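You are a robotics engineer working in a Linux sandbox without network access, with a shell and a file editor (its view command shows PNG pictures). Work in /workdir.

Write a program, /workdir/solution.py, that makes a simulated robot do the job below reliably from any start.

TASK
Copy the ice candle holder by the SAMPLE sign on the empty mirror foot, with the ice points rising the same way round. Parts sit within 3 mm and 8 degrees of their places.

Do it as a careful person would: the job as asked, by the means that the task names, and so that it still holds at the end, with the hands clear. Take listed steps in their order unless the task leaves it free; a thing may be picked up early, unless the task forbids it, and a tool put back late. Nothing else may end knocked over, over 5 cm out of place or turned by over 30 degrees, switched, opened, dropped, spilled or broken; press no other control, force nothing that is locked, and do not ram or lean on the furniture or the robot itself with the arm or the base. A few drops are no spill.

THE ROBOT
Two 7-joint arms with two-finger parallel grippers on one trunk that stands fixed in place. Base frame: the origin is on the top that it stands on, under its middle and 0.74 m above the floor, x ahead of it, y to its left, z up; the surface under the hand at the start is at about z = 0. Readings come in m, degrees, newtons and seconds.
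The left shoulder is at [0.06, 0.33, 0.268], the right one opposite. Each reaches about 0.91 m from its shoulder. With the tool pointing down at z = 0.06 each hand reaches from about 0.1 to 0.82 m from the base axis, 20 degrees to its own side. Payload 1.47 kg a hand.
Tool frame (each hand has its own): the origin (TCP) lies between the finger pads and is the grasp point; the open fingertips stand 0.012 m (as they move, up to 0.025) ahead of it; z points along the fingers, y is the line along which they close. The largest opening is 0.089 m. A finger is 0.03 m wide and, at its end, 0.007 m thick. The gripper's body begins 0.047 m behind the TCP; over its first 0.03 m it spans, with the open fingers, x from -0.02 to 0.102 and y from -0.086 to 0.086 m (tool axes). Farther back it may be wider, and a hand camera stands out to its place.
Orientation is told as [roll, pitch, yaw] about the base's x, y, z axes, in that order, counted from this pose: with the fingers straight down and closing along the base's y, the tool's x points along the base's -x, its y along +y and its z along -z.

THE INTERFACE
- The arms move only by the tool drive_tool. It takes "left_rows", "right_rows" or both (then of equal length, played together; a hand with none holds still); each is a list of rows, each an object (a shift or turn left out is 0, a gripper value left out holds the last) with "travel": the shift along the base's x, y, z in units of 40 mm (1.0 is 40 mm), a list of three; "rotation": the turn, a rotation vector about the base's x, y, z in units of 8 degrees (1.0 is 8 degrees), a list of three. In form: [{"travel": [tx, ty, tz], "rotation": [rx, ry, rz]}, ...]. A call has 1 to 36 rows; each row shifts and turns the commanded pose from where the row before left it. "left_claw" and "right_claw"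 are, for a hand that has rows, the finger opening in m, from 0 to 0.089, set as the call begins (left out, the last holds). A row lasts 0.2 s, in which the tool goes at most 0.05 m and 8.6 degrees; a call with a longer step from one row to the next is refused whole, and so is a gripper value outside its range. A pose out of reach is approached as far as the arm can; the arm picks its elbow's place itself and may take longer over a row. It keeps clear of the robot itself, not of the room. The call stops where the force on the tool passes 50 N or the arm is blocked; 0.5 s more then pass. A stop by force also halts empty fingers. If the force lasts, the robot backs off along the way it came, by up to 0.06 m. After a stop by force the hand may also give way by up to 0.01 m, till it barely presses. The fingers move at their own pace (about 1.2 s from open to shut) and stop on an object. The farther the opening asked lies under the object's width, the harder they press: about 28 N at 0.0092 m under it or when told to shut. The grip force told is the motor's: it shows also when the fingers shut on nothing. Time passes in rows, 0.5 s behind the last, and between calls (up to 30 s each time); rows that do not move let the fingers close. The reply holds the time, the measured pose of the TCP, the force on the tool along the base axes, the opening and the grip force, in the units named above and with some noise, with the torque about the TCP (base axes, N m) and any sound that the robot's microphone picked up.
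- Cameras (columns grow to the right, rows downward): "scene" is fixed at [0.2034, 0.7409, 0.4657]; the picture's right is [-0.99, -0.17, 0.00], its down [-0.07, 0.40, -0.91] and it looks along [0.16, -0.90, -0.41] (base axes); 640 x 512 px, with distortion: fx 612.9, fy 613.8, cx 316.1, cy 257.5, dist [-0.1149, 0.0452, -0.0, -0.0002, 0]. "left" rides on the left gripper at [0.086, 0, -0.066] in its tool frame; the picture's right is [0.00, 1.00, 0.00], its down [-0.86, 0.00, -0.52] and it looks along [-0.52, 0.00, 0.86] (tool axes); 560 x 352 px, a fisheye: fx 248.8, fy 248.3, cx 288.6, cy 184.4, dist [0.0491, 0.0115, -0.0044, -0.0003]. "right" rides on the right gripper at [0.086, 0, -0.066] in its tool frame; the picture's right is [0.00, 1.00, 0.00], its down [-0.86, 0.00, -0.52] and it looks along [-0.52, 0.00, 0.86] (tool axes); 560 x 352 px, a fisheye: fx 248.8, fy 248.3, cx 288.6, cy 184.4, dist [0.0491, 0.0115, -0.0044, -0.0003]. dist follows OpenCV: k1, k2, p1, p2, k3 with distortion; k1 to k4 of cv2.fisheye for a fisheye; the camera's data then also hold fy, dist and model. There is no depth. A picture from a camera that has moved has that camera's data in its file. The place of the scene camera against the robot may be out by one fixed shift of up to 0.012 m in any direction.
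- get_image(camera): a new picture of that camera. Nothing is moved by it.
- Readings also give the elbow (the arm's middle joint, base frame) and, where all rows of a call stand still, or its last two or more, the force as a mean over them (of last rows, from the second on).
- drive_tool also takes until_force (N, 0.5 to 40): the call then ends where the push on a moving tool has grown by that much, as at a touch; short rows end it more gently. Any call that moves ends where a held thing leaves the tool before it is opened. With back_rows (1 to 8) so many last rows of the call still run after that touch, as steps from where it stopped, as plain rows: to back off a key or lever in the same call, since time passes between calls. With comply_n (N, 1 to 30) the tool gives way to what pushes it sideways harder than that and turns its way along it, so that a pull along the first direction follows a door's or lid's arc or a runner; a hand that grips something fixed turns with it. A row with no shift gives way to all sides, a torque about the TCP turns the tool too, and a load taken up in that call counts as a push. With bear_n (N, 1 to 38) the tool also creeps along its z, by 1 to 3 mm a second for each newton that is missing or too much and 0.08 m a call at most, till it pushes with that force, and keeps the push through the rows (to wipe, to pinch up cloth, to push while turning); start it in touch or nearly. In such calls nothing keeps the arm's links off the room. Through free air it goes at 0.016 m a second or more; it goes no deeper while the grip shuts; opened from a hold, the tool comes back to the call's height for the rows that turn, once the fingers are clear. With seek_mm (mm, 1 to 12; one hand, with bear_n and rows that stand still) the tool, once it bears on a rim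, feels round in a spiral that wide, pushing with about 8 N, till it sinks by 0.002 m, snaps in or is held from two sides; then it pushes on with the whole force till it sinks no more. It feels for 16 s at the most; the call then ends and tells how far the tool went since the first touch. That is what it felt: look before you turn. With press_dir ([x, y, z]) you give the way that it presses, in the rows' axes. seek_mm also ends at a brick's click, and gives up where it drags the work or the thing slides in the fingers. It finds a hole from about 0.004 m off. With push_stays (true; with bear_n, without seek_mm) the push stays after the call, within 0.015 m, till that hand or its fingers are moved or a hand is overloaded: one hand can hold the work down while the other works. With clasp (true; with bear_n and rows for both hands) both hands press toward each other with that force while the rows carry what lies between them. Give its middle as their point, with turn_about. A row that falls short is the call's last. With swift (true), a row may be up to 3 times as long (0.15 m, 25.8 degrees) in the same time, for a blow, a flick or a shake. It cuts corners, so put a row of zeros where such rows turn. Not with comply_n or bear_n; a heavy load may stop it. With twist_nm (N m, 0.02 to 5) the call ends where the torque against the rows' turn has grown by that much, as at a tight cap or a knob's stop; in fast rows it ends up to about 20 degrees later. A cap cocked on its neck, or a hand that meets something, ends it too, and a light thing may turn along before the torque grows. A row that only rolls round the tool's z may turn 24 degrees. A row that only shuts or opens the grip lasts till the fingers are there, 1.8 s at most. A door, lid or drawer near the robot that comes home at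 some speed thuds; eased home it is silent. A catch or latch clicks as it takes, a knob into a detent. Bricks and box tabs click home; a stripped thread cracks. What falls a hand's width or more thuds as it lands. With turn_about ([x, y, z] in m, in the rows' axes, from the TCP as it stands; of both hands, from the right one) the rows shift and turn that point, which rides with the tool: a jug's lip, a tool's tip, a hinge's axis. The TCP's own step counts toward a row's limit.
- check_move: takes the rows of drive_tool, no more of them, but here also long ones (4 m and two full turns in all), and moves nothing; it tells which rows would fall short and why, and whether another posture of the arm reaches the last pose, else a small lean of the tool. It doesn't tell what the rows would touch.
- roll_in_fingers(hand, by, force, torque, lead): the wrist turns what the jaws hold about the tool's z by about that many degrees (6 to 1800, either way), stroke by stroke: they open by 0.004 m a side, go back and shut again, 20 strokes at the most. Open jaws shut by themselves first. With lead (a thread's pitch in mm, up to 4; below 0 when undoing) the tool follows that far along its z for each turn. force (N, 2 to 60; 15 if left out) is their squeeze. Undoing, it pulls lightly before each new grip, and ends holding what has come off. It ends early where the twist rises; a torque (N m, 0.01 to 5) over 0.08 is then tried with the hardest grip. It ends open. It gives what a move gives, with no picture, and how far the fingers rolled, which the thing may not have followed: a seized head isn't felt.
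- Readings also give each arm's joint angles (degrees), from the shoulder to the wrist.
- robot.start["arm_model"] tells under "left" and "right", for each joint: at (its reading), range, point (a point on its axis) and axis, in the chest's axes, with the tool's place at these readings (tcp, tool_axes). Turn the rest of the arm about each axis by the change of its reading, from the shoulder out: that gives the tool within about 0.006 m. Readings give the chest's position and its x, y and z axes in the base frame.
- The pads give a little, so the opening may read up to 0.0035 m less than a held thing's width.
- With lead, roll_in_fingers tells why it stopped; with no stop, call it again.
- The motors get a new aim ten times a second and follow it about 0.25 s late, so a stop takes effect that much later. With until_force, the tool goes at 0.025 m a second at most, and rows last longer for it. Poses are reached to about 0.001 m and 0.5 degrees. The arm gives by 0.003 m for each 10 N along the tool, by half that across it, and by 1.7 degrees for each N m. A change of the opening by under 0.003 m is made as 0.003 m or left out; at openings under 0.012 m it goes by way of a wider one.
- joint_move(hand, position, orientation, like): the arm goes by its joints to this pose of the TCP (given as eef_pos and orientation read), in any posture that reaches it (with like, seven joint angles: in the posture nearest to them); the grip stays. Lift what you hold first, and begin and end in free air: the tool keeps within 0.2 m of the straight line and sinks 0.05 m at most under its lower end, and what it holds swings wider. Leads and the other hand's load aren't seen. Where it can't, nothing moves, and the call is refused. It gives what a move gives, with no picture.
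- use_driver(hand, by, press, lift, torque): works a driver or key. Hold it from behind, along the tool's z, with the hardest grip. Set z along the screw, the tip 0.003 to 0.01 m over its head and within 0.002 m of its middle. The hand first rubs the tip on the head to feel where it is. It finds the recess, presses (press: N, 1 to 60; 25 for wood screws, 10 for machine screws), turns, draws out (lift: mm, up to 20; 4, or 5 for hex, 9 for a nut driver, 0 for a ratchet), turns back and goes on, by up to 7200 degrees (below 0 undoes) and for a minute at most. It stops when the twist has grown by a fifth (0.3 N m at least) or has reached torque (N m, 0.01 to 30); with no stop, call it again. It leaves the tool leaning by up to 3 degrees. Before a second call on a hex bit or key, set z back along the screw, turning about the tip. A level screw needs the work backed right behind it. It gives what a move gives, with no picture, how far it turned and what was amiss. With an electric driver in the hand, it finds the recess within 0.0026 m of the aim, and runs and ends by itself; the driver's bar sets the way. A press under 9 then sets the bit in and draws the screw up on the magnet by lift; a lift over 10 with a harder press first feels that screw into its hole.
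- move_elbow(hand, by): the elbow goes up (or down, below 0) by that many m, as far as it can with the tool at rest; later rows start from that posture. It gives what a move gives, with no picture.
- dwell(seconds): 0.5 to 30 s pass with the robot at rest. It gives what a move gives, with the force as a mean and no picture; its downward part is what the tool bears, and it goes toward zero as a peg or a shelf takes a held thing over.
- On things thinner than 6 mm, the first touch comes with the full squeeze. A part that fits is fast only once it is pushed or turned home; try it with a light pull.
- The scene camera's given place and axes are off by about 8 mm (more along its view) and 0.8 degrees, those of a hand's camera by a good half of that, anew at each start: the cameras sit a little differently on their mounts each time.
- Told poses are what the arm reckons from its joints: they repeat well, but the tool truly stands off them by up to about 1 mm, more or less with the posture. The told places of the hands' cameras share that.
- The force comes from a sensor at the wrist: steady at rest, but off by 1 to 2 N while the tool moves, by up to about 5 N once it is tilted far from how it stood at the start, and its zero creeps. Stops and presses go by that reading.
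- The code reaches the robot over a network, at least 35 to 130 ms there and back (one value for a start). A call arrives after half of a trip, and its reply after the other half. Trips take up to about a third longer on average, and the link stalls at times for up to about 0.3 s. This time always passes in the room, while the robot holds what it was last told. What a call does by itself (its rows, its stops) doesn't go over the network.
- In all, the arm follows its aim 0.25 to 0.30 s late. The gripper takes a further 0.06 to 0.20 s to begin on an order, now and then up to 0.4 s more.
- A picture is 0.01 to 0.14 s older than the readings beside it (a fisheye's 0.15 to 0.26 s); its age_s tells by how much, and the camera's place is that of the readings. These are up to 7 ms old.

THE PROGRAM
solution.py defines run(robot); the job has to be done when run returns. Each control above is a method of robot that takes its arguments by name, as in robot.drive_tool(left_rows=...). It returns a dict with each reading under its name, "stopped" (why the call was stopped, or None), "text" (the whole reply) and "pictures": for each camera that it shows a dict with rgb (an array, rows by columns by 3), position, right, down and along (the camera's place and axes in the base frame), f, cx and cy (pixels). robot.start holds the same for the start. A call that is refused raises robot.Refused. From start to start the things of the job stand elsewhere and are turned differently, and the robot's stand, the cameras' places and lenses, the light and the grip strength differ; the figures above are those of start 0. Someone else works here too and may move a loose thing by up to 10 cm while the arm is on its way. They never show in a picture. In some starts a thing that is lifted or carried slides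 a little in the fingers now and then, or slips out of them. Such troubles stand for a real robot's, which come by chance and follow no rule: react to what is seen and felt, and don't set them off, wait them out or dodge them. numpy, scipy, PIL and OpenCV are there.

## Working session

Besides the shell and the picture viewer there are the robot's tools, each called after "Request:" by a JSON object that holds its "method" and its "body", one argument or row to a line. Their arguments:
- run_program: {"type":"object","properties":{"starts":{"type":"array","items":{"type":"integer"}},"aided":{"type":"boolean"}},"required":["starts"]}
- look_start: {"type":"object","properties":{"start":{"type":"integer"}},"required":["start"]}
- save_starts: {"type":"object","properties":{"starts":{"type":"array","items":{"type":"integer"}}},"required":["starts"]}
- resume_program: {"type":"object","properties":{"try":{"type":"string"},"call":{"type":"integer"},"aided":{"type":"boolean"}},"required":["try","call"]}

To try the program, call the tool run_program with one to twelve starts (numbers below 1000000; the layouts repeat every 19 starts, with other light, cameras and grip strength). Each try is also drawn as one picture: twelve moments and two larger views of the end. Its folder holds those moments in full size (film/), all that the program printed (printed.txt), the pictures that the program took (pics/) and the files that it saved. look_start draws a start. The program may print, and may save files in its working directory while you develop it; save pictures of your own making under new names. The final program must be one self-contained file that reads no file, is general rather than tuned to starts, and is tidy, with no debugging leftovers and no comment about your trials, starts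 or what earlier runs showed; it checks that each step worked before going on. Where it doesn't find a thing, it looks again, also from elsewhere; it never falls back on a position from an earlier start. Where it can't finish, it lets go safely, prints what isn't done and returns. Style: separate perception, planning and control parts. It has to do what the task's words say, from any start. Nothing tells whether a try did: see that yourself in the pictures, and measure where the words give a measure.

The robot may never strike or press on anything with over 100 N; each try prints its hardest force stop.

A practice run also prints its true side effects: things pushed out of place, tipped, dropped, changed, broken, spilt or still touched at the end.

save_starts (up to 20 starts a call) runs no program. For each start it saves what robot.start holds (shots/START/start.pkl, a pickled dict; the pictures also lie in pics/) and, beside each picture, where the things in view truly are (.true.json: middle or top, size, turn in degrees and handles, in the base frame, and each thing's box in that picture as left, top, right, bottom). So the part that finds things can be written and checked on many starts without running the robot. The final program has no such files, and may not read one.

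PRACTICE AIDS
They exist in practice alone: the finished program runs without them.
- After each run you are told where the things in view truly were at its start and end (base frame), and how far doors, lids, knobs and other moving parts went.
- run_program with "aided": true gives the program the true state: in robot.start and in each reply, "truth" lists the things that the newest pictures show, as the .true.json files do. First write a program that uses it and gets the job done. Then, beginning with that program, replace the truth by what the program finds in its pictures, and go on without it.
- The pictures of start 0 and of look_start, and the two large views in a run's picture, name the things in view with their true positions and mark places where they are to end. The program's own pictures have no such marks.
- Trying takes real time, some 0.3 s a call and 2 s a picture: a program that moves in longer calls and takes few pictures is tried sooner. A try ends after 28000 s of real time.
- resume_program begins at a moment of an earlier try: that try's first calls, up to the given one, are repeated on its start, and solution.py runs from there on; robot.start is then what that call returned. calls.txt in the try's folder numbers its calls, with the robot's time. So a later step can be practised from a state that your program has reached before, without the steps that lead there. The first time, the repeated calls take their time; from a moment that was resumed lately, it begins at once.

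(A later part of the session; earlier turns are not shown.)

```bash
cd /workdir && wc -l src/*.py && cat dev/mk.sh && cat dev/debug_tail.py && cat src/10_models.py
```

```text
  380 src/10_models.py
  727 src/20_perception.py
  477 src/30_planning.py
  341 src/40_control.py
  155 src/50_job.py
 2080 total
cd /workdir; cat src/[0-9]*.py > dev/built.py; cat src/[0-9]*.py dev/debug_tail.py $1 > solution.py; python3 -c "import solution"


# ---- development hooks ----
import pickle, time, traceback
_LOG = {"views": [], "truth": {}, "job": None, "t0": time.time()}
def _true(part):
    for t in _LOG["truth"].values():
        if part.is_point and "ice point" in t["name"] and abs(t["size"][2] - part.shape.length) < .002: return t
        if not part.is_point and part.name in t["name"]: return t
def _fmt(v):
    if isinstance(v, Thing):
        t = _true(v)
        if v.pose is None: return v.name + " nowhere"
        return f"{v.name[:9]} at {_fmt(v.centre*1000)} tilt {tilt_of(v.pose)/DEG:.1f}" + (f" | err {_fmt((v.centre - t['centre'])*1000)} true tilt {t['tilt']}" + (f" yawerr {wrap(yaw_of(v.pose)/DEG - t['yaw'], 60):.0f}" if v.is_point and t['tilt'] < 10 else "") if t else "")
    if isinstance(v, Transfer):
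        w = v.way_there() + v.way_on(); d = lambda p: f"{_fmt(p[:3,3]*1000)} yaw {split_turn(p)[0]/DEG:.0f} lean {_fmt(split_turn(p)[1][:2]/DEG)}"
        return f"{v.hand} {v.purpose} cost {v.cost:.2f} open {v.grasp.opening:.3f} len {held_length(v.part.shape, v.grasp.pose, v.grasp.width):.3f} pick {d(w[1])} place {d(w[-1])}"
    if isinstance(v, np.ndarray): return "[" + " ".join(("%.2f" if abs(x) < 1 else "%.1f") % x for x in v.ravel()) + "]"
    if isinstance(v, (float, np.floating)): return "%.4g" % v
    return str(v)
_print = print
_LOG["said"] = []
def print(*values, **k):
    _LOG["said"].append(" ".join(map(str, values))); note("PRINT", *values)
def note(*values):
    if values[0] == "option" or values[0] == "seated?" and not values[1].seated and values[2] < 0.33: return
    _print("%5.0f v%d" % (_LOG["job"].arms["left"].readings["clock"], len(_LOG["views"]) - 1), *map(_fmt, values), flush=True, file=_LOG.setdefault("file", None) or _LOG.__setitem__("file", open("notes.txt", "w")) or _LOG["file"])
class _Spy:
    def __init__(self, robot): self._r = robot
    def __getattr__(self, name):
        f = getattr(self._r, name)
        if name not in ("get_image", "drive_tool", "dwell", "joint_move"): return f
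        def call(**k):
            r = f(**k)
            for t in r.get("truth") or []: _LOG["truth"][t["name"], tuple(t.get("size", ()))] = t
            if name == "get_image": _LOG["pic"] = dict(r["pictures"][k["camera"]], cam=k["camera"])
            for line in r["text"].split("\n"):
                if "sound" in line or "heard" in line: note("SOUND", line)
            return r
        return call
_look = Arm.look
def _spy_look(self):
    v = _look(self); sc = _LOG["job"].scene
    rec = dict(pic=_LOG["pic"], tool=v.tool, opening=v.opening, truth=list(_LOG["truth"].values()), foot=sc.foot.pose,
               parts={p.name: (p.pose, p.seated) for p in sc.parts}, clock=self.readings["clock"], view=v, corr=self.camera.correction.copy(), nominal=_LOG.get("nominal"))
    _LOG["views"].append(rec)
    for old in _LOG["views"][:-3]:
        if "view" in old: old["held"] = getattr(old.pop("view"), "held", None)
    return v
Arm.look = _spy_look
_take = Handling.take
def _spy_take(self):
    _take(self); _LOG["nominal"] = (self.part.name, inverse(self.grasp.pose))
Handling.take = _spy_take
_init = Job.__init__
def _spy_init(self, robot):
    _init(self, robot); _LOG["job"] = self
Job.__init__ = _spy_init
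_run = run
def run(robot):
    try: _run(_Spy(robot))
    except Exception: print("CRASH", traceback.format_exc())
    job = _LOG["job"]
    for old in _LOG["views"]:
        if "view" in old: old["held"] = getattr(old.pop("view"), "held", None)
    sc = job.scene
    pickle.dump(dict(views=_LOG["views"], cams={h: vars(a.camera) for h, a in job.arms.items()}, sample=sc.sample, seats={p.name: p.seat for p in sc.parts},
                     blocks={k: b and (b.pose, b.size) for k, b in [("board", sc.board), ("stand", sc.stand), ("sign", sc.sign)] + list(enumerate(sc.racks))}), open("log.pkl", "wb"))
    _print("real %.0f s, %d pictures" % (time.time() - _LOG["t0"], len(_LOG["views"])), " | ".join(_LOG["said"])[-700:])
"""Copy the sample ice candle holder onto the empty mirror foot.

The file has five parts: models (geometry of the parts and of the hand), perception,
planning, control, and the job that ties them together.
Lengths are in metres and angles in radians; a pose is a 4 x 4 matrix in the base frame.
"""
from collections import Counter
from contextlib import suppress
from dataclasses import dataclass, replace
from itertools import product

import cv2
import numpy as np
from scipy import ndimage
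from scipy.optimize import least_squares
from scipy.spatial import cKDTree
from scipy.spatial.transform import Rotation

# ======================================================================================
# Models
# ======================================================================================

DEG = np.pi / 180
SIXTH = np.pi / 3
X, Y, Z = np.eye(3)
HANDS = ("left", "right")
SIDE = {"left": 1, "right": -1}
OTHER = {"left": "right", "right": "left"}

BOARD_TOP = 0.008
RACK_SIZE = (0.17, 0.05, 0.015)
RACK_FLOOR = 0.004
RACK_POCKETS = (-0.06, 0.0, 0.06)
STAND_SIZE = (0.06, 0.06, 0.02)
SIGN_SIZE = (0.072, 0.032, 0.028)

POINT_WIDTH = 0.020
POINT_RADIUS = POINT_WIDTH / np.sqrt(3)
POINT_TIP = 0.012
POINT_LENGTHS = (0.042, 0.054, 0.066, 0.078, 0.090, 0.102)
POINT_COLOURS = ("clear", "teal") * 3

FOOT_RADIUS = 0.068
MIRROR_TOP = 0.0105
SOCKET_RING = 0.048
SOCKET_TOP = 0.0202
TUBE_TOP = 0.0245

CUP_HEIGHT = 0.061
PEG_LENGTH = 0.013
BOWL_RADIUS = 0.0228
BOWL_BORE = 0.0205
BOWL_BOTTOM = 0.0476
BOWL_FLOOR = 0.0505

LIGHT_RADIUS = 0.019
WAX_RADIUS = 0.018
LIGHT_BODY = 0.018
LIGHT_HEIGHT = 0.039

WIDEST = 0.089
TOOL_DOWN = np.diag([-1.0, 1.0, -1.0])
COLUMN_RADIUS = 0.066
UPPER_ARM = 0.298
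FOREARM = 0.351
FOREARM_KINK = 12.75 * DEG
WRIST_BACK = 0.247
WRIST_OFFSET = 0.076
WRIST_RADIUS = 0.08


class Trouble(Exception):
    """A step did not work; the message tells why."""


def note(*values):
    pass


def unit(v):
    return v / (np.linalg.norm(v, axis=-1, keepdims=True) + 1e-12)


def wrap(angle, period=2 * np.pi):
    return (angle + period / 2) % period - period / 2


def turn(vector):
    return Rotation.from_rotvec(vector).as_matrix()


def turn_vector(matrix):
    return Rotation.from_matrix(matrix).as_rotvec()


def turn_between(a, b):
    """The rotation vector of the shortest turn that takes direction a to direction b."""
    axis = np.cross(a, b)
    return unit(axis) * np.arctan2(np.linalg.norm(axis), a @ b)


def pose_of(position=(0, 0, 0), rotation=np.eye(3)):
    position, rotation = np.asarray(position, float), np.asarray(rotation, float)
    pose = np.zeros(np.broadcast_shapes(position.shape[:-1], rotation.shape[:-2]) + (4, 4))
    pose[..., :3, :3], pose[..., :3, 3], pose[..., 3, 3] = rotation, position, 1
    return pose


def upright(position, yaw=0.0):
    return pose_of(position, turn(yaw * Z))


def inverse(pose):
    return pose_of(-pose[:3, :3].T @ pose[:3, 3], pose[:3, :3].T)


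def to_world(pose, points):
    return np.asarray(points) @ pose[:3, :3].T + pose[:3, 3]


def to_local(pose, points):
    return (np.asarray(points) - pose[:3, 3]) @ pose[:3, :3]


def shifted(pose, shift):
    return pose_of(pose[:3, 3] + shift, pose[:3, :3])


def nudged(pose, change, frame):
    """The pose after a shift and a turn (six numbers, or rows of six) given in a frame."""
    change = np.asarray(change, float)
    return frame @ pose_of(change[..., :3], turn(change[..., 3:])) @ inverse(frame) @ pose


def yaw_of(pose):
    return np.arctan2(pose[1, 0], pose[0, 0])


def tilt_of(pose):
    return np.arccos(np.clip(pose[2, 2], -1, 1))


def flat_distance(a, b):
    return np.linalg.norm(np.asarray(a)[..., :2] - np.asarray(b)[..., :2], axis=-1)


def circle(radius, height, sides):
    """Corners of a regular polygon that has a flat facing along x."""
    angle = (np.arange(sides) - 0.5) * 2 * np.pi / sides
    return np.column_stack([radius * np.cos(angle), radius * np.sin(angle), np.full(sides, height)])


def pieces(start, end, step=0.006):
    """Cut segments of equal length into short ones: middles, half vectors, parent index."""
    count = max(1, round(np.linalg.norm(end[0] - start[0]) / step))
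    share = ((np.arange(count) + 0.5) / count)[None, :, None]
    middle = start[:, None] * (1 - share) + end[:, None] * share
    parent = np.repeat(np.arange(len(start)), count)
    return middle.reshape(-1, 3), (end - start)[parent] / (2 * count), parent


SMOOTH, CREASE, RIDGE, BEHIND_GLASS = range(4)


@dataclass
class Edges:
    """Short pieces of a model's edges, each with the normals of the two faces at it.

    A SMOOTH edge shows only as outline, a CREASE also as a step in shade, a RIDGE is a narrow rim
    that shows as a bright line, and an edge BEHIND_GLASS shows through its own body.
    """
    middle: np.ndarray
    half: np.ndarray
    normals: np.ndarray
    kind: np.ndarray

    @classmethod
    def between(cls, start, end, first, second, kind):
        middle, half, parent = pieces(start, end)
        return cls(middle, half, np.stack([first, second], 1)[parent], np.full(len(parent), kind))

    @classmethod
    def loop(cls, corners, kind, facing=Z):
        """A closed line on a surface that faces a given way."""
        normals = np.broadcast_to(facing, corners.shape)
        return cls.between(corners, np.roll(corners, -1, 0), normals, normals, kind)

    @classmethod
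    def joined(cls, groups):
        return cls(*(np.concatenate(arrays) for arrays in zip(*(vars(g).values() for g in groups))))

    @classmethod
    def lathe(cls, profile, sides, rings=CREASE):
        """The edges of a convex body with this profile of (radius, height), bottom first."""
        corners = [circle(radius, height, sides) for radius, height in profile]
        along = np.roll(circle(1, 0, sides), -1, 0) - circle(1, 0, sides)
        walls = [unit(np.cross(along, high - low)) for low, high in zip(corners, corners[1:])]
        faces = [np.tile(-Z, (sides, 1)), *walls, np.tile(Z, (sides, 1))]
        groups = [cls.between(ring, np.roll(ring, -1, 0), faces[i], faces[i + 1], rings)
                  for i, ring in enumerate(corners) if profile[i][0] > 0]
        groups += [cls.between(low, high, wall, np.roll(wall, 1, 0), CREASE if sides == 6 else SMOOTH)
                   for low, high, wall in zip(corners, corners[1:], walls)]
        return cls.joined(groups)


class Shape:
    """A body round its z axis, with its origin in the middle of its bottom.

    bands are the ranges of heights by which it can be held, the main one first; hollow is the radius and floor of
    a recess; underside holds the edges that show when it is upside down, if those differ.
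    """

    def __init__(self, profile, sides, edges, bands=(), hollow=(0, np.inf), underside=None):
        self.radii, self.heights = np.array(profile).T
        self.sides, self.bands, self.hollow = sides, bands, hollow
        self.edges, self.underside = edges, underside or edges
        self.length, self.radius = self.heights[-1], self.radii.max()
        self.centre = Z * self.length / 2
        self.surface = self._surface()

    @property
    def flip(self):
        """The move that turns the body end for end and leaves its main band in place."""
        return pose_of(sum(self.bands[0]) * Z, turn(np.pi * Y))

    def radius_at(self, height):
        return np.interp(height, self.heights, self.radii)

    def grip_heights(self, step):
        return np.concatenate([np.arange(low + step / 2, high, step) for low, high in self.bands])

    def edges_in(self, pose):
        return self.edges if tilt_of(pose) < 125 * DEG else self.underside

    def _surface(self, step=0.003):
        outline = np.column_stack([np.r_[0, self.radii, 0], np.r_[0, self.heights, self.length]])
        points = []
        for low, high in zip(outline, outline[1:]):
            for radius, height in np.linspace(low, high, int(np.linalg.norm(high - low) / step) + 1, False):
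                ring = circle(radius, height, self.sides)
                points.append(ring)
                if self.sides == 6:
                    points.append(pieces(ring, np.roll(ring, -1, 0))[0])
        return np.vstack(points)

    def depth(self, points, filled=False):
        """About how deep points (in the body's frame) lie inside it, or in its filled recess; below zero outside."""
        x, y, z = np.moveaxis(points, -1, 0)
        distance = np.hypot(x, y)
        if self.sides == 6:
            distance = distance * np.cos(wrap(np.arctan2(y, x), SIXTH)) / np.cos(SIXTH / 2)
        sideways = self.radius_at(z) - distance
        from_recess = np.inf if filled else np.maximum(distance - self.hollow[0], self.hollow[1] - z)
        return np.minimum(np.minimum(sideways, from_recess), np.minimum(z, self.length - z))


def point_shape(length):
    """A six-sided glass shaft with a blunt tip; the edges of its base are broken."""
    shoulder, base = (POINT_RADIUS, length - POINT_TIP), circle(POINT_RADIUS, 0.0007, 6)
    edges = Edges.joined([Edges.lathe([(POINT_RADIUS, 0.0007), shoulder, (0, length + 0.0013)], 6),
                          Edges.loop(base, BEHIND_GLASS, -unit((base + np.roll(base, -1, 0)) * [1, 1, 0]))])
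    return Shape([(POINT_RADIUS, 0), shoulder, (0.0011, length)], 6, edges, [(0, length - POINT_TIP)])


def cup_shape():
    """A glass stem on a peg under a metal bowl, of which only the side that faces up gives an outline."""
    peg = [(0.006, 0), (0.006, PEG_LENGTH - 1e-4)]
    stem = [(0.010, PEG_LENGTH), (0.0132, 0.0225), (0.0132, 0.038), (0.009, BOWL_BOTTOM - 1e-4)]
    bowl = [(BOWL_RADIUS, BOWL_BOTTOM), (BOWL_RADIUS, BOWL_BOTTOM + 0.0005),
            (BOWL_RADIUS, CUP_HEIGHT - 0.0005), (BOWL_RADIUS, CUP_HEIGHT)]
    edges = Edges.joined([Edges.lathe(stem, 24, SMOOTH), Edges.lathe(bowl[2:], 40, SMOOTH),
                          Edges.loop(circle((BOWL_RADIUS + BOWL_BORE) / 2, CUP_HEIGHT, 40), RIDGE),
                          Edges.loop(circle(BOWL_BORE, BOWL_FLOOR, 40), CREASE),
                          Edges.loop(circle(BOWL_RADIUS, BOWL_BOTTOM, 40), CREASE, circle(1, 0, 40))])
    underside = Edges.joined([Edges.lathe(peg, 12, SMOOTH), Edges.lathe(stem, 24, SMOOTH),
                              Edges.lathe(bowl[:2], 40, SMOOTH)])
    bands = [(BOWL_BOTTOM, CUP_HEIGHT), (stem[1][1], stem[2][1])]
    return Shape([*peg, *stem, *bowl[::3]], 32, edges, bands, (BOWL_BORE, BOWL_FLOOR), underside)


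def light_shape():
    flame = [(0.002, LIGHT_BODY + 1e-4), (0.004, 0.027), (0, LIGHT_HEIGHT)]
    profile = [(LIGHT_RADIUS, 0), (LIGHT_RADIUS, LIGHT_BODY), *flame]
    edges = Edges.lathe([(LIGHT_RADIUS, 0), (WAX_RADIUS, LIGHT_BODY)], 32)
    return Shape(profile, 32, edges, [(0, LIGHT_BODY)])


def socket_pose(index):
    """Where a seated ice point stands, in the foot's frame."""
    return upright(turn(index * SIXTH * Z) @ [SOCKET_RING, 0, MIRROR_TOP], index * SIXTH)


def foot_shape():
    rim = circle(0.012 / np.cos(SIXTH / 2), SOCKET_TOP - MIRROR_TOP, 6)
    loops = [to_world(socket_pose(i), rim) for i in range(6)]
    loops += [circle(0.0086, TUBE_TOP, 16), circle(0.0662, MIRROR_TOP, 60)]
    edges = Edges.joined([Edges.loop(corners, RIDGE) for corners in loops])
    profile = [(FOOT_RADIUS, 0), (FOOT_RADIUS, MIRROR_TOP), (0.061, SOCKET_TOP),
               (0.011, SOCKET_TOP + 1e-4), (0.010, TUBE_TOP)]
    return Shape(profile, 72, edges)


@dataclass(eq=False)
class Thing:
    """A thing of the job; its pose is None as long as its place is not known."""
    name: str
    shape: Shape
    colour: str
    pose: np.ndarray = None
    seat: np.ndarray = None
    seat_depth: float = 0.0
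    seated: bool = False

    @property
    def centre(self):
        return to_world(self.pose, self.shape.centre)

    @property
    def surface(self):
        return to_world(self.pose, self.shape.surface)

    @property
    def is_point(self):
        return self.shape.sides == 6


@dataclass
class Block:
    """A box that stands on the board or the table."""
    pose: np.ndarray
    size: tuple

    def covers(self, points, margin=0.0):
        flat = (np.asarray(points)[..., :2] - self.pose[:2, 3]) @ self.pose[:2, :2]
        return np.all(np.abs(flat) < np.array(self.size[:2]) / 2 + margin, axis=-1)

    @property
    def top_corners(self):
        signs = np.array([[1, 1, 2], [-1, 1, 2], [-1, -1, 2], [1, -1, 2]])
        return to_world(self.pose, signs * self.size / 2)

    @property
    def surface(self):
        axes = [np.linspace(-0.5, 0.5, int(side / 0.004) + 2) for side in self.size]
        grid = np.stack(np.meshgrid(*axes), -1).reshape(-1, 3)
        outer = (np.abs(grid[:, :2]).max(1) > 0.499) | (grid[:, 2] > 0.499)
        return to_world(self.pose, (grid[outer] + Z / 2) * self.size)


def finger_reach(opening):
    """How far the fingertips stand ahead of the TCP; they swing forward as they close."""
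    return np.sqrt(0.055 ** 2 - (0.0355 - (WIDEST - opening) / 2) ** 2) - 0.030


def pad_frame(opening):
    """The middle of the pads' grip, in the tool frame."""
    return pose_of((finger_reach(opening) - 0.008) * Z)


def hand_boxes(opening):
    """The hand as boxes (low corner, high corner) in the tool frame: the pads, the rest of the fingers, the body."""
    finger = np.array([[[-0.016, 0.000, -0.045], [0.016, 0.007, 0.000]],
                       [[-0.010, 0.000, -0.045], [0.010, 0.012, -0.008]],
                       [[-0.016, 0.000, -0.058], [0.016, 0.018, -0.038]],
                       [[-0.016, -0.008, -0.076], [0.016, 0.034, -0.052]],
                       [[-0.012, 0.000, -0.110], [0.012, 0.043, -0.066]]])
    finger = finger + [0, opening / 2, finger_reach(opening)]
    fingers = np.stack([finger, np.sort(finger * [1, -1, 1], axis=1)], 1).reshape(-1, 2, 3)
    body = [[[-0.022, -0.054, -0.077], [0.026, 0.054, -0.047]],
            [[-0.040, -0.054, -0.160], [0.040, 0.054, -0.072]],
            [[-0.058, -0.020, -0.125], [0.000, 0.020, -0.075]],
            [[0.070, -0.016, -0.100], [0.116, 0.016, -0.056]],
            [[0.030, -0.008, -0.130], [0.090, 0.008, -0.078]],
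            [[-0.052, -0.056, -0.290], [0.052, 0.056, -0.150]]]
    return np.vstack([fingers, body])


PAD_BOXES, FINGER_BOXES = 6, 10
```

```bash
cd /workdir && sed -n 1,420p src/20_perception.py
```

```text
# ======================================================================================
# Perception
# ======================================================================================

def ramp(value, low, high):
    return np.clip((value - low) / (high - low), 0, 1).astype(np.float32)


def sample(image, pixels):
    """Read an image between its pixels; zero outside."""
    flat = np.asarray(pixels, np.float32).reshape(-1, 2)
    padded = np.pad(flat, ((0, 256 - len(flat) % 256), (0, 0))).reshape(-1, 256, 2)
    values = cv2.remap(image, padded, None, cv2.INTER_LINEAR).reshape(-1, *image.shape[2:])
    return values[:len(flat)].reshape(pixels.shape[:-1] + image.shape[2:])


class Camera:
    """What is learnt of a hand camera: the error of its mount and its colour cast."""

    def __init__(self):
        self.correction = np.zeros(6)
        self.board_tint, self.wood_tint = np.array([-0.32, -0.035]), np.array([0.43, 0.06])
        self.mounts = []

    def steady_tool(self, told, tool):
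        """The tool's pose from the camera's, which is told more finely."""
        self.mounts.append(inverse(told) @ tool)
        mounts = np.array(self.mounts)
        return told @ pose_of(np.median(mounts[:, :3, 3], axis=0),
                              Rotation.from_matrix(mounts[:, :3, :3]).mean().as_matrix())

    def learn_tints(self, views):
        tints = np.vstack([view.tint[view.valid > 0][::7] for view in views])
        for _ in range(3):
            self.board_tint, self.wood_tint = (
                np.median(tints[np.abs(tints - tint).max(1) < 0.2], axis=0)
                for tint in (self.board_tint, self.wood_tint))
        for view in views:
            view.classify()


class View:
    """One picture of a hand camera, with its geometry and its colour classes."""

    def __init__(self, picture, camera, tool, opening):
        axes = Rotation.from_matrix(np.column_stack([picture[k] for k in ("right", "down", "along")]))
        self.told = pose_of(picture["position"], axes.as_matrix())
        self.camera, self.tool, self.opening = camera, camera.steady_tool(self.told, tool), opening
        self.focus = np.array([picture["f"], picture.get("fy", picture["f"])])
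        self.middle = np.array([picture["cx"], picture["cy"]])
        self.bend = np.r_[np.asarray(picture["dist"], float)[3::-1], 1]
        self.rgb = cv2.GaussianBlur(np.asarray(picture["rgb"], np.float32), (0, 0), 0.6)
        red, green, blue = np.moveaxis(np.log(self.rgb + 4), -1, 0)
        self.tint = np.dstack([red - blue, green - (red + blue) / 2])
        self.classify()

    def pose(self, correction=None):
        correction = self.camera.correction if correction is None else correction
        return self.told @ pose_of(correction[:3], turn(correction[3:]))

    @property
    def eye(self):
        return to_world(self.told, self.camera.correction[:3])

    def project(self, points, correction=None):
        local = to_local(self.pose(correction), points)
        off_axis = np.hypot(local[..., 0], local[..., 1]) + 1e-12
        angle = np.minimum(np.arctan2(off_axis, local[..., 2]), 1.6)
        scale = angle * np.polyval(self.bend, angle * angle) / off_axis
        return local[..., :2] * scale[..., None] * self.focus + self.middle

    def classify(self):
        """Soft masks by colour. Glass, mirror and white lie between the board's and the wood's tint."""
        board, wood = self.camera.board_tint, self.camera.wood_tint
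        tint = self.tint - (board + wood) / 2
        warmth = tint[..., 0] / ((wood[0] - board[0]) / 2)
        green = cv2.GaussianBlur(tint[..., 1] - warmth * (wood[1] - board[1]) / 2, (0, 0), 0.7)
        teal, purple = ramp(green, 0.04, 0.16), ramp(-green, 0.06, 0.16)
        plain = 1 - np.maximum(teal, purple)
        grey = ramp(-np.abs(warmth), -0.85, -0.5)
        solid = cv2.morphologyEx(np.maximum(grey, 1 - plain), cv2.MORPH_OPEN, np.ones((5, 5)))
        self.masks = {"solid": solid, "clear": solid * plain, "teal": teal, "purple": purple,
                      "wood": ramp(warmth, 0.0, 0.5) * plain, "board": ramp(-warmth, 0.3, 0.7) * plain}
        self.valid = self._valid()

    def _valid(self):
        """The pixels inside the lens's circle that the hand does not hide."""
        light = cv2.GaussianBlur(self.rgb.max(2), (0, 0), 1.5)
        labels, _ = ndimage.label(light < 14)
        corners = labels[[0, 0, -1, -1], [0, -1, 0, -1]]
        valid = np.uint8(~np.isin(labels, corners[corners > 0]))
        for box in hand_boxes(self.opening)[:FINGER_BOXES + 1]:
            points = np.array(list(product(*np.linspace(*box, 3).T)))
            cv2.fillConvexPoly(valid, cv2.convexHull(np.int32(self.project(to_world(self.tool, points)))), 0)
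        return cv2.erode(valid, np.ones((7, 7)), borderValue=0).astype(np.float32)

    def discount_mirror(self, foot_pose):
        """Take the bare mirror out of the clear mask; glass before it shows lighter than it does."""
        rim = self.project(to_world(foot_pose, circle(FOOT_RADIUS + 0.004, MIRROR_TOP, 36)))
        disc = cv2.fillPoly(np.zeros_like(self.valid), [np.int32(rim)], 1)
        light, mirror = self.rgb.mean(2), disc * self.valid * (self.masks["solid"] - self.masks["teal"]) > 0.5
        if mirror.any():
            pale = cv2.morphologyEx(ramp(light / np.median(light[mirror]), 1.0, 1.2), cv2.MORPH_OPEN, np.ones((5, 5)))
            self.masks["clear"] = np.minimum(self.masks["clear"], np.maximum(pale, 1 - disc))

    def sees(self, points):
        return sample(self.valid, self.project(points)) > 0.99

    def profiles(self, middle, half, offsets):
        """Colours across pieces of edges, averaged along each: places, normals, colours, in sight."""
        place = self.project(middle)
        along = self.project(middle + half) - place
        normal = unit(along[:, ::-1] * [1, -1])
        across = place[:, None] + offsets[:, None] * normal[:, None]
        pixels = across[:, :, None] + np.linspace(-0.7, 0.7, 5)[:, None] * along[:, None, None]
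        in_sight = sample(self.valid, across).min(1) > 0.99
        return place, normal, sample(self.rgb, pixels).mean(2), in_sight


def vote(views, points, names):
    """For each mask, the share of the views in which the points fall on it; and how many see them."""
    sums = np.zeros((len(names) + 1,) + points.shape[:-1], np.float32)
    for view in views:
        pixels = view.project(points).astype(np.float32)
        for total, mask in zip(sums, [view.masks[name] for name in names] + [1]):
            total += sample(mask * view.valid, pixels)
    return dict(zip(names, sums / np.maximum(sums[-1], 1))), sums[-1]


def best_peaks(response, offsets, reach):
    """In each row the offset and the height of the best peak; near ones are preferred."""
    left, middle, right = response[:, :-2], response[:, 1:-1], response[:, 2:]
    merit = middle * ((middle > left) & (middle >= right)) * np.exp(-(offsets[1:-1] / reach) ** 2)
    at = np.arange(len(merit)), merit.argmax(1)
    bend = np.minimum(left[at] - 2 * middle[at] + right[at], -1e-9)
    between = np.clip((left[at] - right[at]) / (2 * bend), -1, 1) * (offsets[1] - offsets[0])
    return offsets[1:-1][at[1]] + between, middle[at] * (merit[at] > 0)


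# ---- the board, and the cameras' mounts from its edges --------------------------------

CELL = 0.004
GRID = np.stack(np.meshgrid(np.arange(0.02, 0.70, CELL), np.arange(-0.58, 0.56, CELL),
                            np.arange(0.002, 0.13, CELL), indexing="ij"), -1)


def layer(height):
    return round((height - GRID[0, 0, 0, 2]) / CELL)


def find_board(views):
    share, seen = vote(views, GRID[:, :, layer(BOARD_TOP)], ["board"])
    labels, count = ndimage.label(ndimage.binary_opening((share["board"] > 0.5) & (seen > 1.5)))
    if not count:
        raise Trouble("the blue board is not in sight")
    cells = GRID[:, :, 0, :2][labels == np.bincount(labels[labels > 0]).argmax()]
    centre, size, angle = cv2.minAreaRect(np.float32(cells))
    return Block(upright([*centre, 0], angle * DEG), (*size, BOARD_TOP))


def calibrate(views, board):
    """Fit the cameras' mounts and the board so that its edges agree in all views."""
    cameras = list(dict.fromkeys(view.camera for view in views))
    shares = [np.linspace(0.03, 0.97, int(board.size[i % 2] / 0.013))[:, None] for i in range(4)]

    def board_from(values):
        return Block(upright([*values[:2], 0], values[2]), (*values[3:5], BOARD_TOP))

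    def outline(values):
        corners = board_from(values).top_corners
        sides = list(zip(corners, np.roll(corners, -1, 0) - corners, shares))
        return (np.vstack([start + way * share for start, way, share in sides]),
                np.vstack([unit(way) * 0.005 + 0 * share for _, way, share in sides]))

    def correction(values, view):
        return values[5:].reshape(-1, 6)[cameras.index(view.camera)]

    def sight(view, values, reach):
        offsets = np.arange(-reach - 3, reach + 3.1, 0.5)
        place, normal, colours, good = view.profiles(*outline(values), offsets)
        warmth = (colours[..., 0] - colours[..., 2]) / (colours.mean((1, 2))[:, None] + 10)
        shift, height = best_peaks(warmth[:, 4:-8] - warmth[:, 8:-4], offsets[6:-6], 2 * reach)
        found = place + shift[:, None] * normal
        good &= (height > 0.08) & (sample(view.masks["board"], found + 4 * normal) > 0.8)
        good &= sample(view.masks["wood"], found - 4 * normal) > 0.8
        return good, found[good], normal[good]

    def errors(values, sights):
        middle = outline(values)[0]
        misses = [((view.project(middle[good], correction(values, view)) - found) * normal).sum(1)
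                  for view, (good, found, normal) in zip(views, sights)]
        return np.concatenate(misses + [values[5:] / 0.03])

    values = np.r_[board.pose[:2, 3], yaw_of(board.pose), board.size[:2],
                   np.ravel([camera.correction for camera in cameras])]
    for reach in (14, 7, 3, 2):
        sights = [sight(view, values, reach) for view in views]
        values = least_squares(errors, values, args=(sights,), loss="cauchy", f_scale=reach / 5, x_scale=1e-3).x
        for view in views:
            view.camera.correction = correction(values, view)
    misses = errors(values, sights)
    if len(misses) < 20 * len(views) or np.median(np.abs(misses)) > 0.6:
        raise Trouble("the pictures of the board do not agree")
    for view in views:
        view.classify()
    return board_from(values)


# ---- fitting a model to the pictures ---------------------------------------------------

def hidden(points, eye, bodies):
    """Which points have one of the bodies (shape, pose) between them and the eye."""
    rays = points[:, None] + np.r_[0.003:0.03:0.0015, 0.03:0.16:0.004][:, None] * unit(eye - points)[:, None]
    covered = np.zeros(len(points), bool)
    for shape, pose, margin in bodies:
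        covered |= (shape.depth(to_local(pose, rays)) > -margin).any(1)
    return covered


def sight_edges(view, shape, pose, reach, screens):
    """Look across a model's edges for their images: model points, places, normals, weights."""
    edges = shape.edges_in(pose)
    facing = np.einsum("nfk,nk->nf", edges.normals, unit(to_local(pose, view.eye) - edges.middle))
    outline = (facing.min(1) <= 0) & (facing.max(1) > 0)
    shown = outline | ((facing.min(1) > 0.2) & (edges.kind != SMOOTH))
    bodies = [(thing.shape, thing.pose, 0.0015) for thing in screens]
    if BEHIND_GLASS not in edges.kind:
        bodies.append((shape, pose, -0.0005))
    shown[shown] = ~hidden(to_world(pose, edges.middle[shown]), view.eye, bodies)
    middle, half = to_world(pose, edges.middle[shown]), edges.half[shown] @ pose[:3, :3].T
    distance = np.linalg.norm(to_world(pose, shape.centre) - view.eye)
    wide = int(np.clip(round(2 * 0.0022 * view.focus[0] / distance), 4, 9))
    offsets = np.arange(-2 * reach - wide - 1, 2 * reach + wide + 2) / 2
    place, normal, colours, good = view.profiles(middle, half, offsets)
    colours = colours / (colours.mean((1, 2), keepdims=True) + 10)
    red, green, blue = np.moveaxis(colours, -1, 0)
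    light = colours.mean(2)
    channels = np.dstack([light, 1.5 * (red - blue), 1.5 * (green - (red + blue) / 2)])

    def moved(values, by):
        return values[:, wide + by:values.shape[1] - wide + by]

    step = np.linalg.norm(moved(channels, 2) - moved(channels, -2), axis=2)
    broad = ndimage.gaussian_filter1d(light, wide / 4, axis=1)
    rise, fall = moved(broad, 0) - moved(broad, -wide), moved(broad, 0) - moved(broad, wide)
    ridge = np.sqrt(np.maximum(rise, 0) * np.maximum(fall, 0))
    is_ridge = edges.kind[shown] == RIDGE
    shift, height = best_peaks(np.where(is_ridge[:, None], ridge, step), offsets[wide:-wide], reach)
    weight = ramp(height, 0.03, 0.15) * np.where(outline[shown] | is_ridge, 1, 0.5)
    return edges.middle[shown][good], (place + shift[:, None] * normal)[good], normal[good], weight[good]


@dataclass
class Fit:
    pose: np.ndarray
    agreement: float
    pieces_seen: int


def fit_edges(shape, pose, views, leeway, frame=None, screens=(), reaches=(4, 3, 2, 2)):
    """Move a model until its edges lie on those in the pictures.

    leeway tells how far the pose may be off along and about the axes of the frame.
    """
    frame = pose_of(pose[:3, 3]) if frame is None else frame
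    stiffness = np.diag(1 / (np.asarray(leeway) + 1e-6) ** 2)
    change, probes = np.zeros(6), np.vstack([np.zeros(6), 1e-5 * np.eye(6)])
    for reach in reaches:
        poses = nudged(pose, change + probes, frame)
        rows, weights = [], []
        for view in views:
            points, found, normal, weight = sight_edges(view, shape, poses[0], reach, screens)
            placed = np.stack([to_world(each, points) for each in poses])
            rows.append(((view.project(placed) - found) * normal).sum(2).T)
            weights.append(weight)
        rows, weights = np.vstack(rows), np.concatenate(weights)
        miss, slope, step = rows[:, 0], (rows[:, 1:] - rows[:, :1]) / 1e-5, np.zeros(6)
        for _ in range(8):
            trust = weights / (1 + ((miss + slope @ step) / (0.3 * reach)) ** 2)
            firmness = slope.T @ (trust[:, None] * slope) + stiffness
            step = -np.linalg.solve(firmness, slope.T @ (trust * miss) + stiffness @ change)
        change += step
    agreement = np.sum(weights * (np.abs(miss + slope @ step) < 0.8)) / max(len(weights), 20)
    return Fit(nudged(pose, change, frame), agreement, len(weights))


def outline_scores(thing, poses, views):
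    """For each pose, how well the outline parts the thing's colour from the rest (up to 1).

    The ends of a point tell its length and count double; its glassy base fades into the ground.
    """
    edges, total, count = thing.shape.edges_in(poses[0]), np.zeros(len(poses)), np.zeros(len(poses))
    outward = edges.normals.sum(1)
    lever = np.einsum("nfk,nk->nf", edges.normals, edges.middle)
    for view in views:
        eyes = np.einsum("pkj,pk->pj", poses[:, :3, :3], view.eye - poses[:, :3, 3])
        facing = np.einsum("nfk,pk->pnf", edges.normals, eyes, optimize=True) > lever
        which, edge = np.nonzero(facing[..., 0] != facing[..., 1])
        middle, half, out = (np.einsum("njk,nk->nj", poses[which, :3, :3], vectors[edge])
                             for vectors in (edges.middle, edges.half, outward))
        middle += poses[which, :3, 3]
        ray = middle - view.eye
        across = np.cross(unit(ray), half)
        weight = np.linalg.norm(across, axis=1)
        gap = 2.0 * np.linalg.norm(ray, axis=1) / view.focus[0] * np.sign((across * out).sum(1))
        across = unit(across) * gap[:, None]
        pixels = view.project(np.stack([middle - across, middle + across]))
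        weight *= sample(view.valid, pixels).min(0)
        if thing.is_point:
            weight *= np.where(poses[which, 2, 2] > 0.7, ramp(edges.middle[edge, 2], 0.006, 0.022), 1)
            weight *= np.where(np.abs(edges.normals[edge, :, 2]).max(1) > 0.1, 2, 1)
        inside, outside = sample(view.masks["solid" if thing.colour == "purple" else thing.colour], pixels)
        total += np.bincount(which, weight * (inside - outside), len(poses))
        count += np.bincount(which, weight, len(poses))
    return total / np.maximum(count, 0.03)


def climb(thing, pose, views, leeway, frame=None, rounds=7):
    """Search round a pose for the one whose outline fits best: that pose and its score."""
    frame = pose_of(to_world(pose, thing.shape.centre), pose[:3, :3]) if frame is None else frame
    random = np.random.default_rng(0)
    mean, spread = np.zeros(6), np.asarray(leeway, float)
    best = mean
    for _ in range(rounds):
        changes = np.vstack([best, mean, mean + spread * random.normal(size=(46, 6))])
        scores = outline_scores(thing, nudged(pose, changes, frame), views)
        elite = changes[np.argsort(-scores)[:8]]
        best, mean, spread = elite[0], elite.mean(0), 0.35 * spread + 0.6 * elite.std(0)
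    return nudged(pose, best, frame), scores.max()


def nearest_views(views, point, count):
    seeing = [view for view in views if view.sees(point[None])[0]]
    return sorted(seeing, key=lambda view: np.linalg.norm(view.eye - point))[:count]


def fit_foot(foot, pose, views, screens=(), any_yaw=False):
    """Fit a foot to its bright rims, trying all turns of it if asked to."""
    leeway = (0.004, 0.004, 0, 0, 0, 0.1)
    if any_yaw:
        starts = [pose @ upright((0, 0, 0), yaw) for yaw in np.arange(-25, 35, 10) * DEG]
        fits = [fit_edges(foot.shape, start, views, leeway, None, screens, (6, 4, 3)) for start in starts]
        pose = max(fits, key=lambda fit: fit.agreement).pose
    return fit_edges(foot.shape, pose, views, leeway, None, screens)


# ---- finding things in the whole scene -------------------------------------------------

class Hull:
    """The room above the table, carved by several views: where do all of them show a colour?"""

    def __init__(self, views):
        self.views = views
        self.share, self.seen = vote(views, GRID, ["solid", "clear", "teal", "purple", "wood"])
        for share in self.share.values():
            share *= self.seen > 1.9

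    def read(self, name, points):
        index = np.rint((points - GRID[0, 0, 0]) / CELL).astype(int)
        return self.share[name][tuple(np.moveaxis(np.clip(index, 0, np.array(GRID.shape[:3]) - 1), -1, 0))]


def match_block(evidence, size):
    """The place where a box of this size covers most of the evidence and leaves least round it."""
    reach = np.arange(-26, 27) * CELL
    cells = np.stack(np.meshgrid(reach, reach, indexing="ij"), -1)
    best = (-np.inf, None)
    for yaw in np.arange(0, 180, 2) * DEG:
        outside = (np.abs(cells @ turn(yaw * Z)[:2, :2]) - np.array(size[:2]) / 2).max(-1)
        inner = ramp(-outside, -CELL / 2, CELL / 2)
        kernel = (2 * inner - ramp(-outside, -0.010, -0.006)) / inner.sum()
        score = cv2.resize(cv2.filter2D(evidence, -1, kernel), None, fx=4, fy=4, interpolation=cv2.INTER_CUBIC)
        if score.max() > best[0]:
            at = (np.array(np.unravel_index(score.argmax(), score.shape)) - 1.5) / 4
            best = (score.max(), Block(upright([*(GRID[0, 0, 0, :2] + at * CELL), BOARD_TOP], yaw), size))
    return best[1] if best[0] > 0.35 else None


def find_discs(hull, free):
    """The middles of the two mirror feet; the one that carries more comes last."""
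    reach = np.arange(-22, 23) * CELL
    radius = np.hypot(*np.meshgrid(reach, reach))
    inner, outer = radius < FOOT_RADIUS, (radius > FOOT_RADIUS + CELL) & (radius < FOOT_RADIUS + 4 * CELL)
    score = cv2.filter2D(hull.share["solid"][:, :, layer(BOARD_TOP + MIRROR_TOP)] * free, -1,
                         inner / inner.sum() - outer / outer.sum())
    discs = []
    for _ in range(2):
        if score.max() < 0.5:
            raise Trouble("the two mirror feet are not both in sight")
        centre = np.r_[GRID[:, :, 0, :2][np.unravel_index(score.argmax(), score.shape)], BOARD_TOP]
        distance = flat_distance(GRID[:, :, 0], centre)
        discs.append((np.sum(hull.share["teal"][distance < FOOT_RADIUS] > 0.6), centre))
        score[distance < 1.8 * FOOT_RADIUS] = 0
    return [centre for _, centre in sorted(discs, key=lambda disc: disc[0])]


def read_sample(hull, centre, points):
    """How the sample is built: the bearing of its shortest point and the way round (+1 or -1)."""
    bearings = np.arange(0, 360, 2) * DEG
    views, best = nearest_views(hull.views, centre + 0.06 * Z, 8), {}
    for way in (1, -1):
        scores = sum(outline_scores(point, np.array([upright(centre, bearing) @ socket_pose(way * rank)
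                                                     for bearing in bearings]), views)
                     for rank, point in enumerate(points))
        best[way] = (scores.max(), bearings[scores.argmax()])
    way = max(best, key=best.get)
    if best[way][0] < 1.08 * best[-way][0]:
        raise Trouble("the order of the sample's points is not clear")
    return best[way][1], way


def on_ground(shape, rotation):
    """The pose in which a body so turned touches level ground, with its middle over the origin."""
    middle = rotation @ shape.centre
    return pose_of([-middle[0], -middle[1], -(shape.surface @ rotation[2]).min()], rotation)


def lying_tilt(shape):
    return np.pi / 2 - np.arctan2(shape.radius - shape.radii[0], shape.heights[shape.radii.argmax()] + 1e-9)
```

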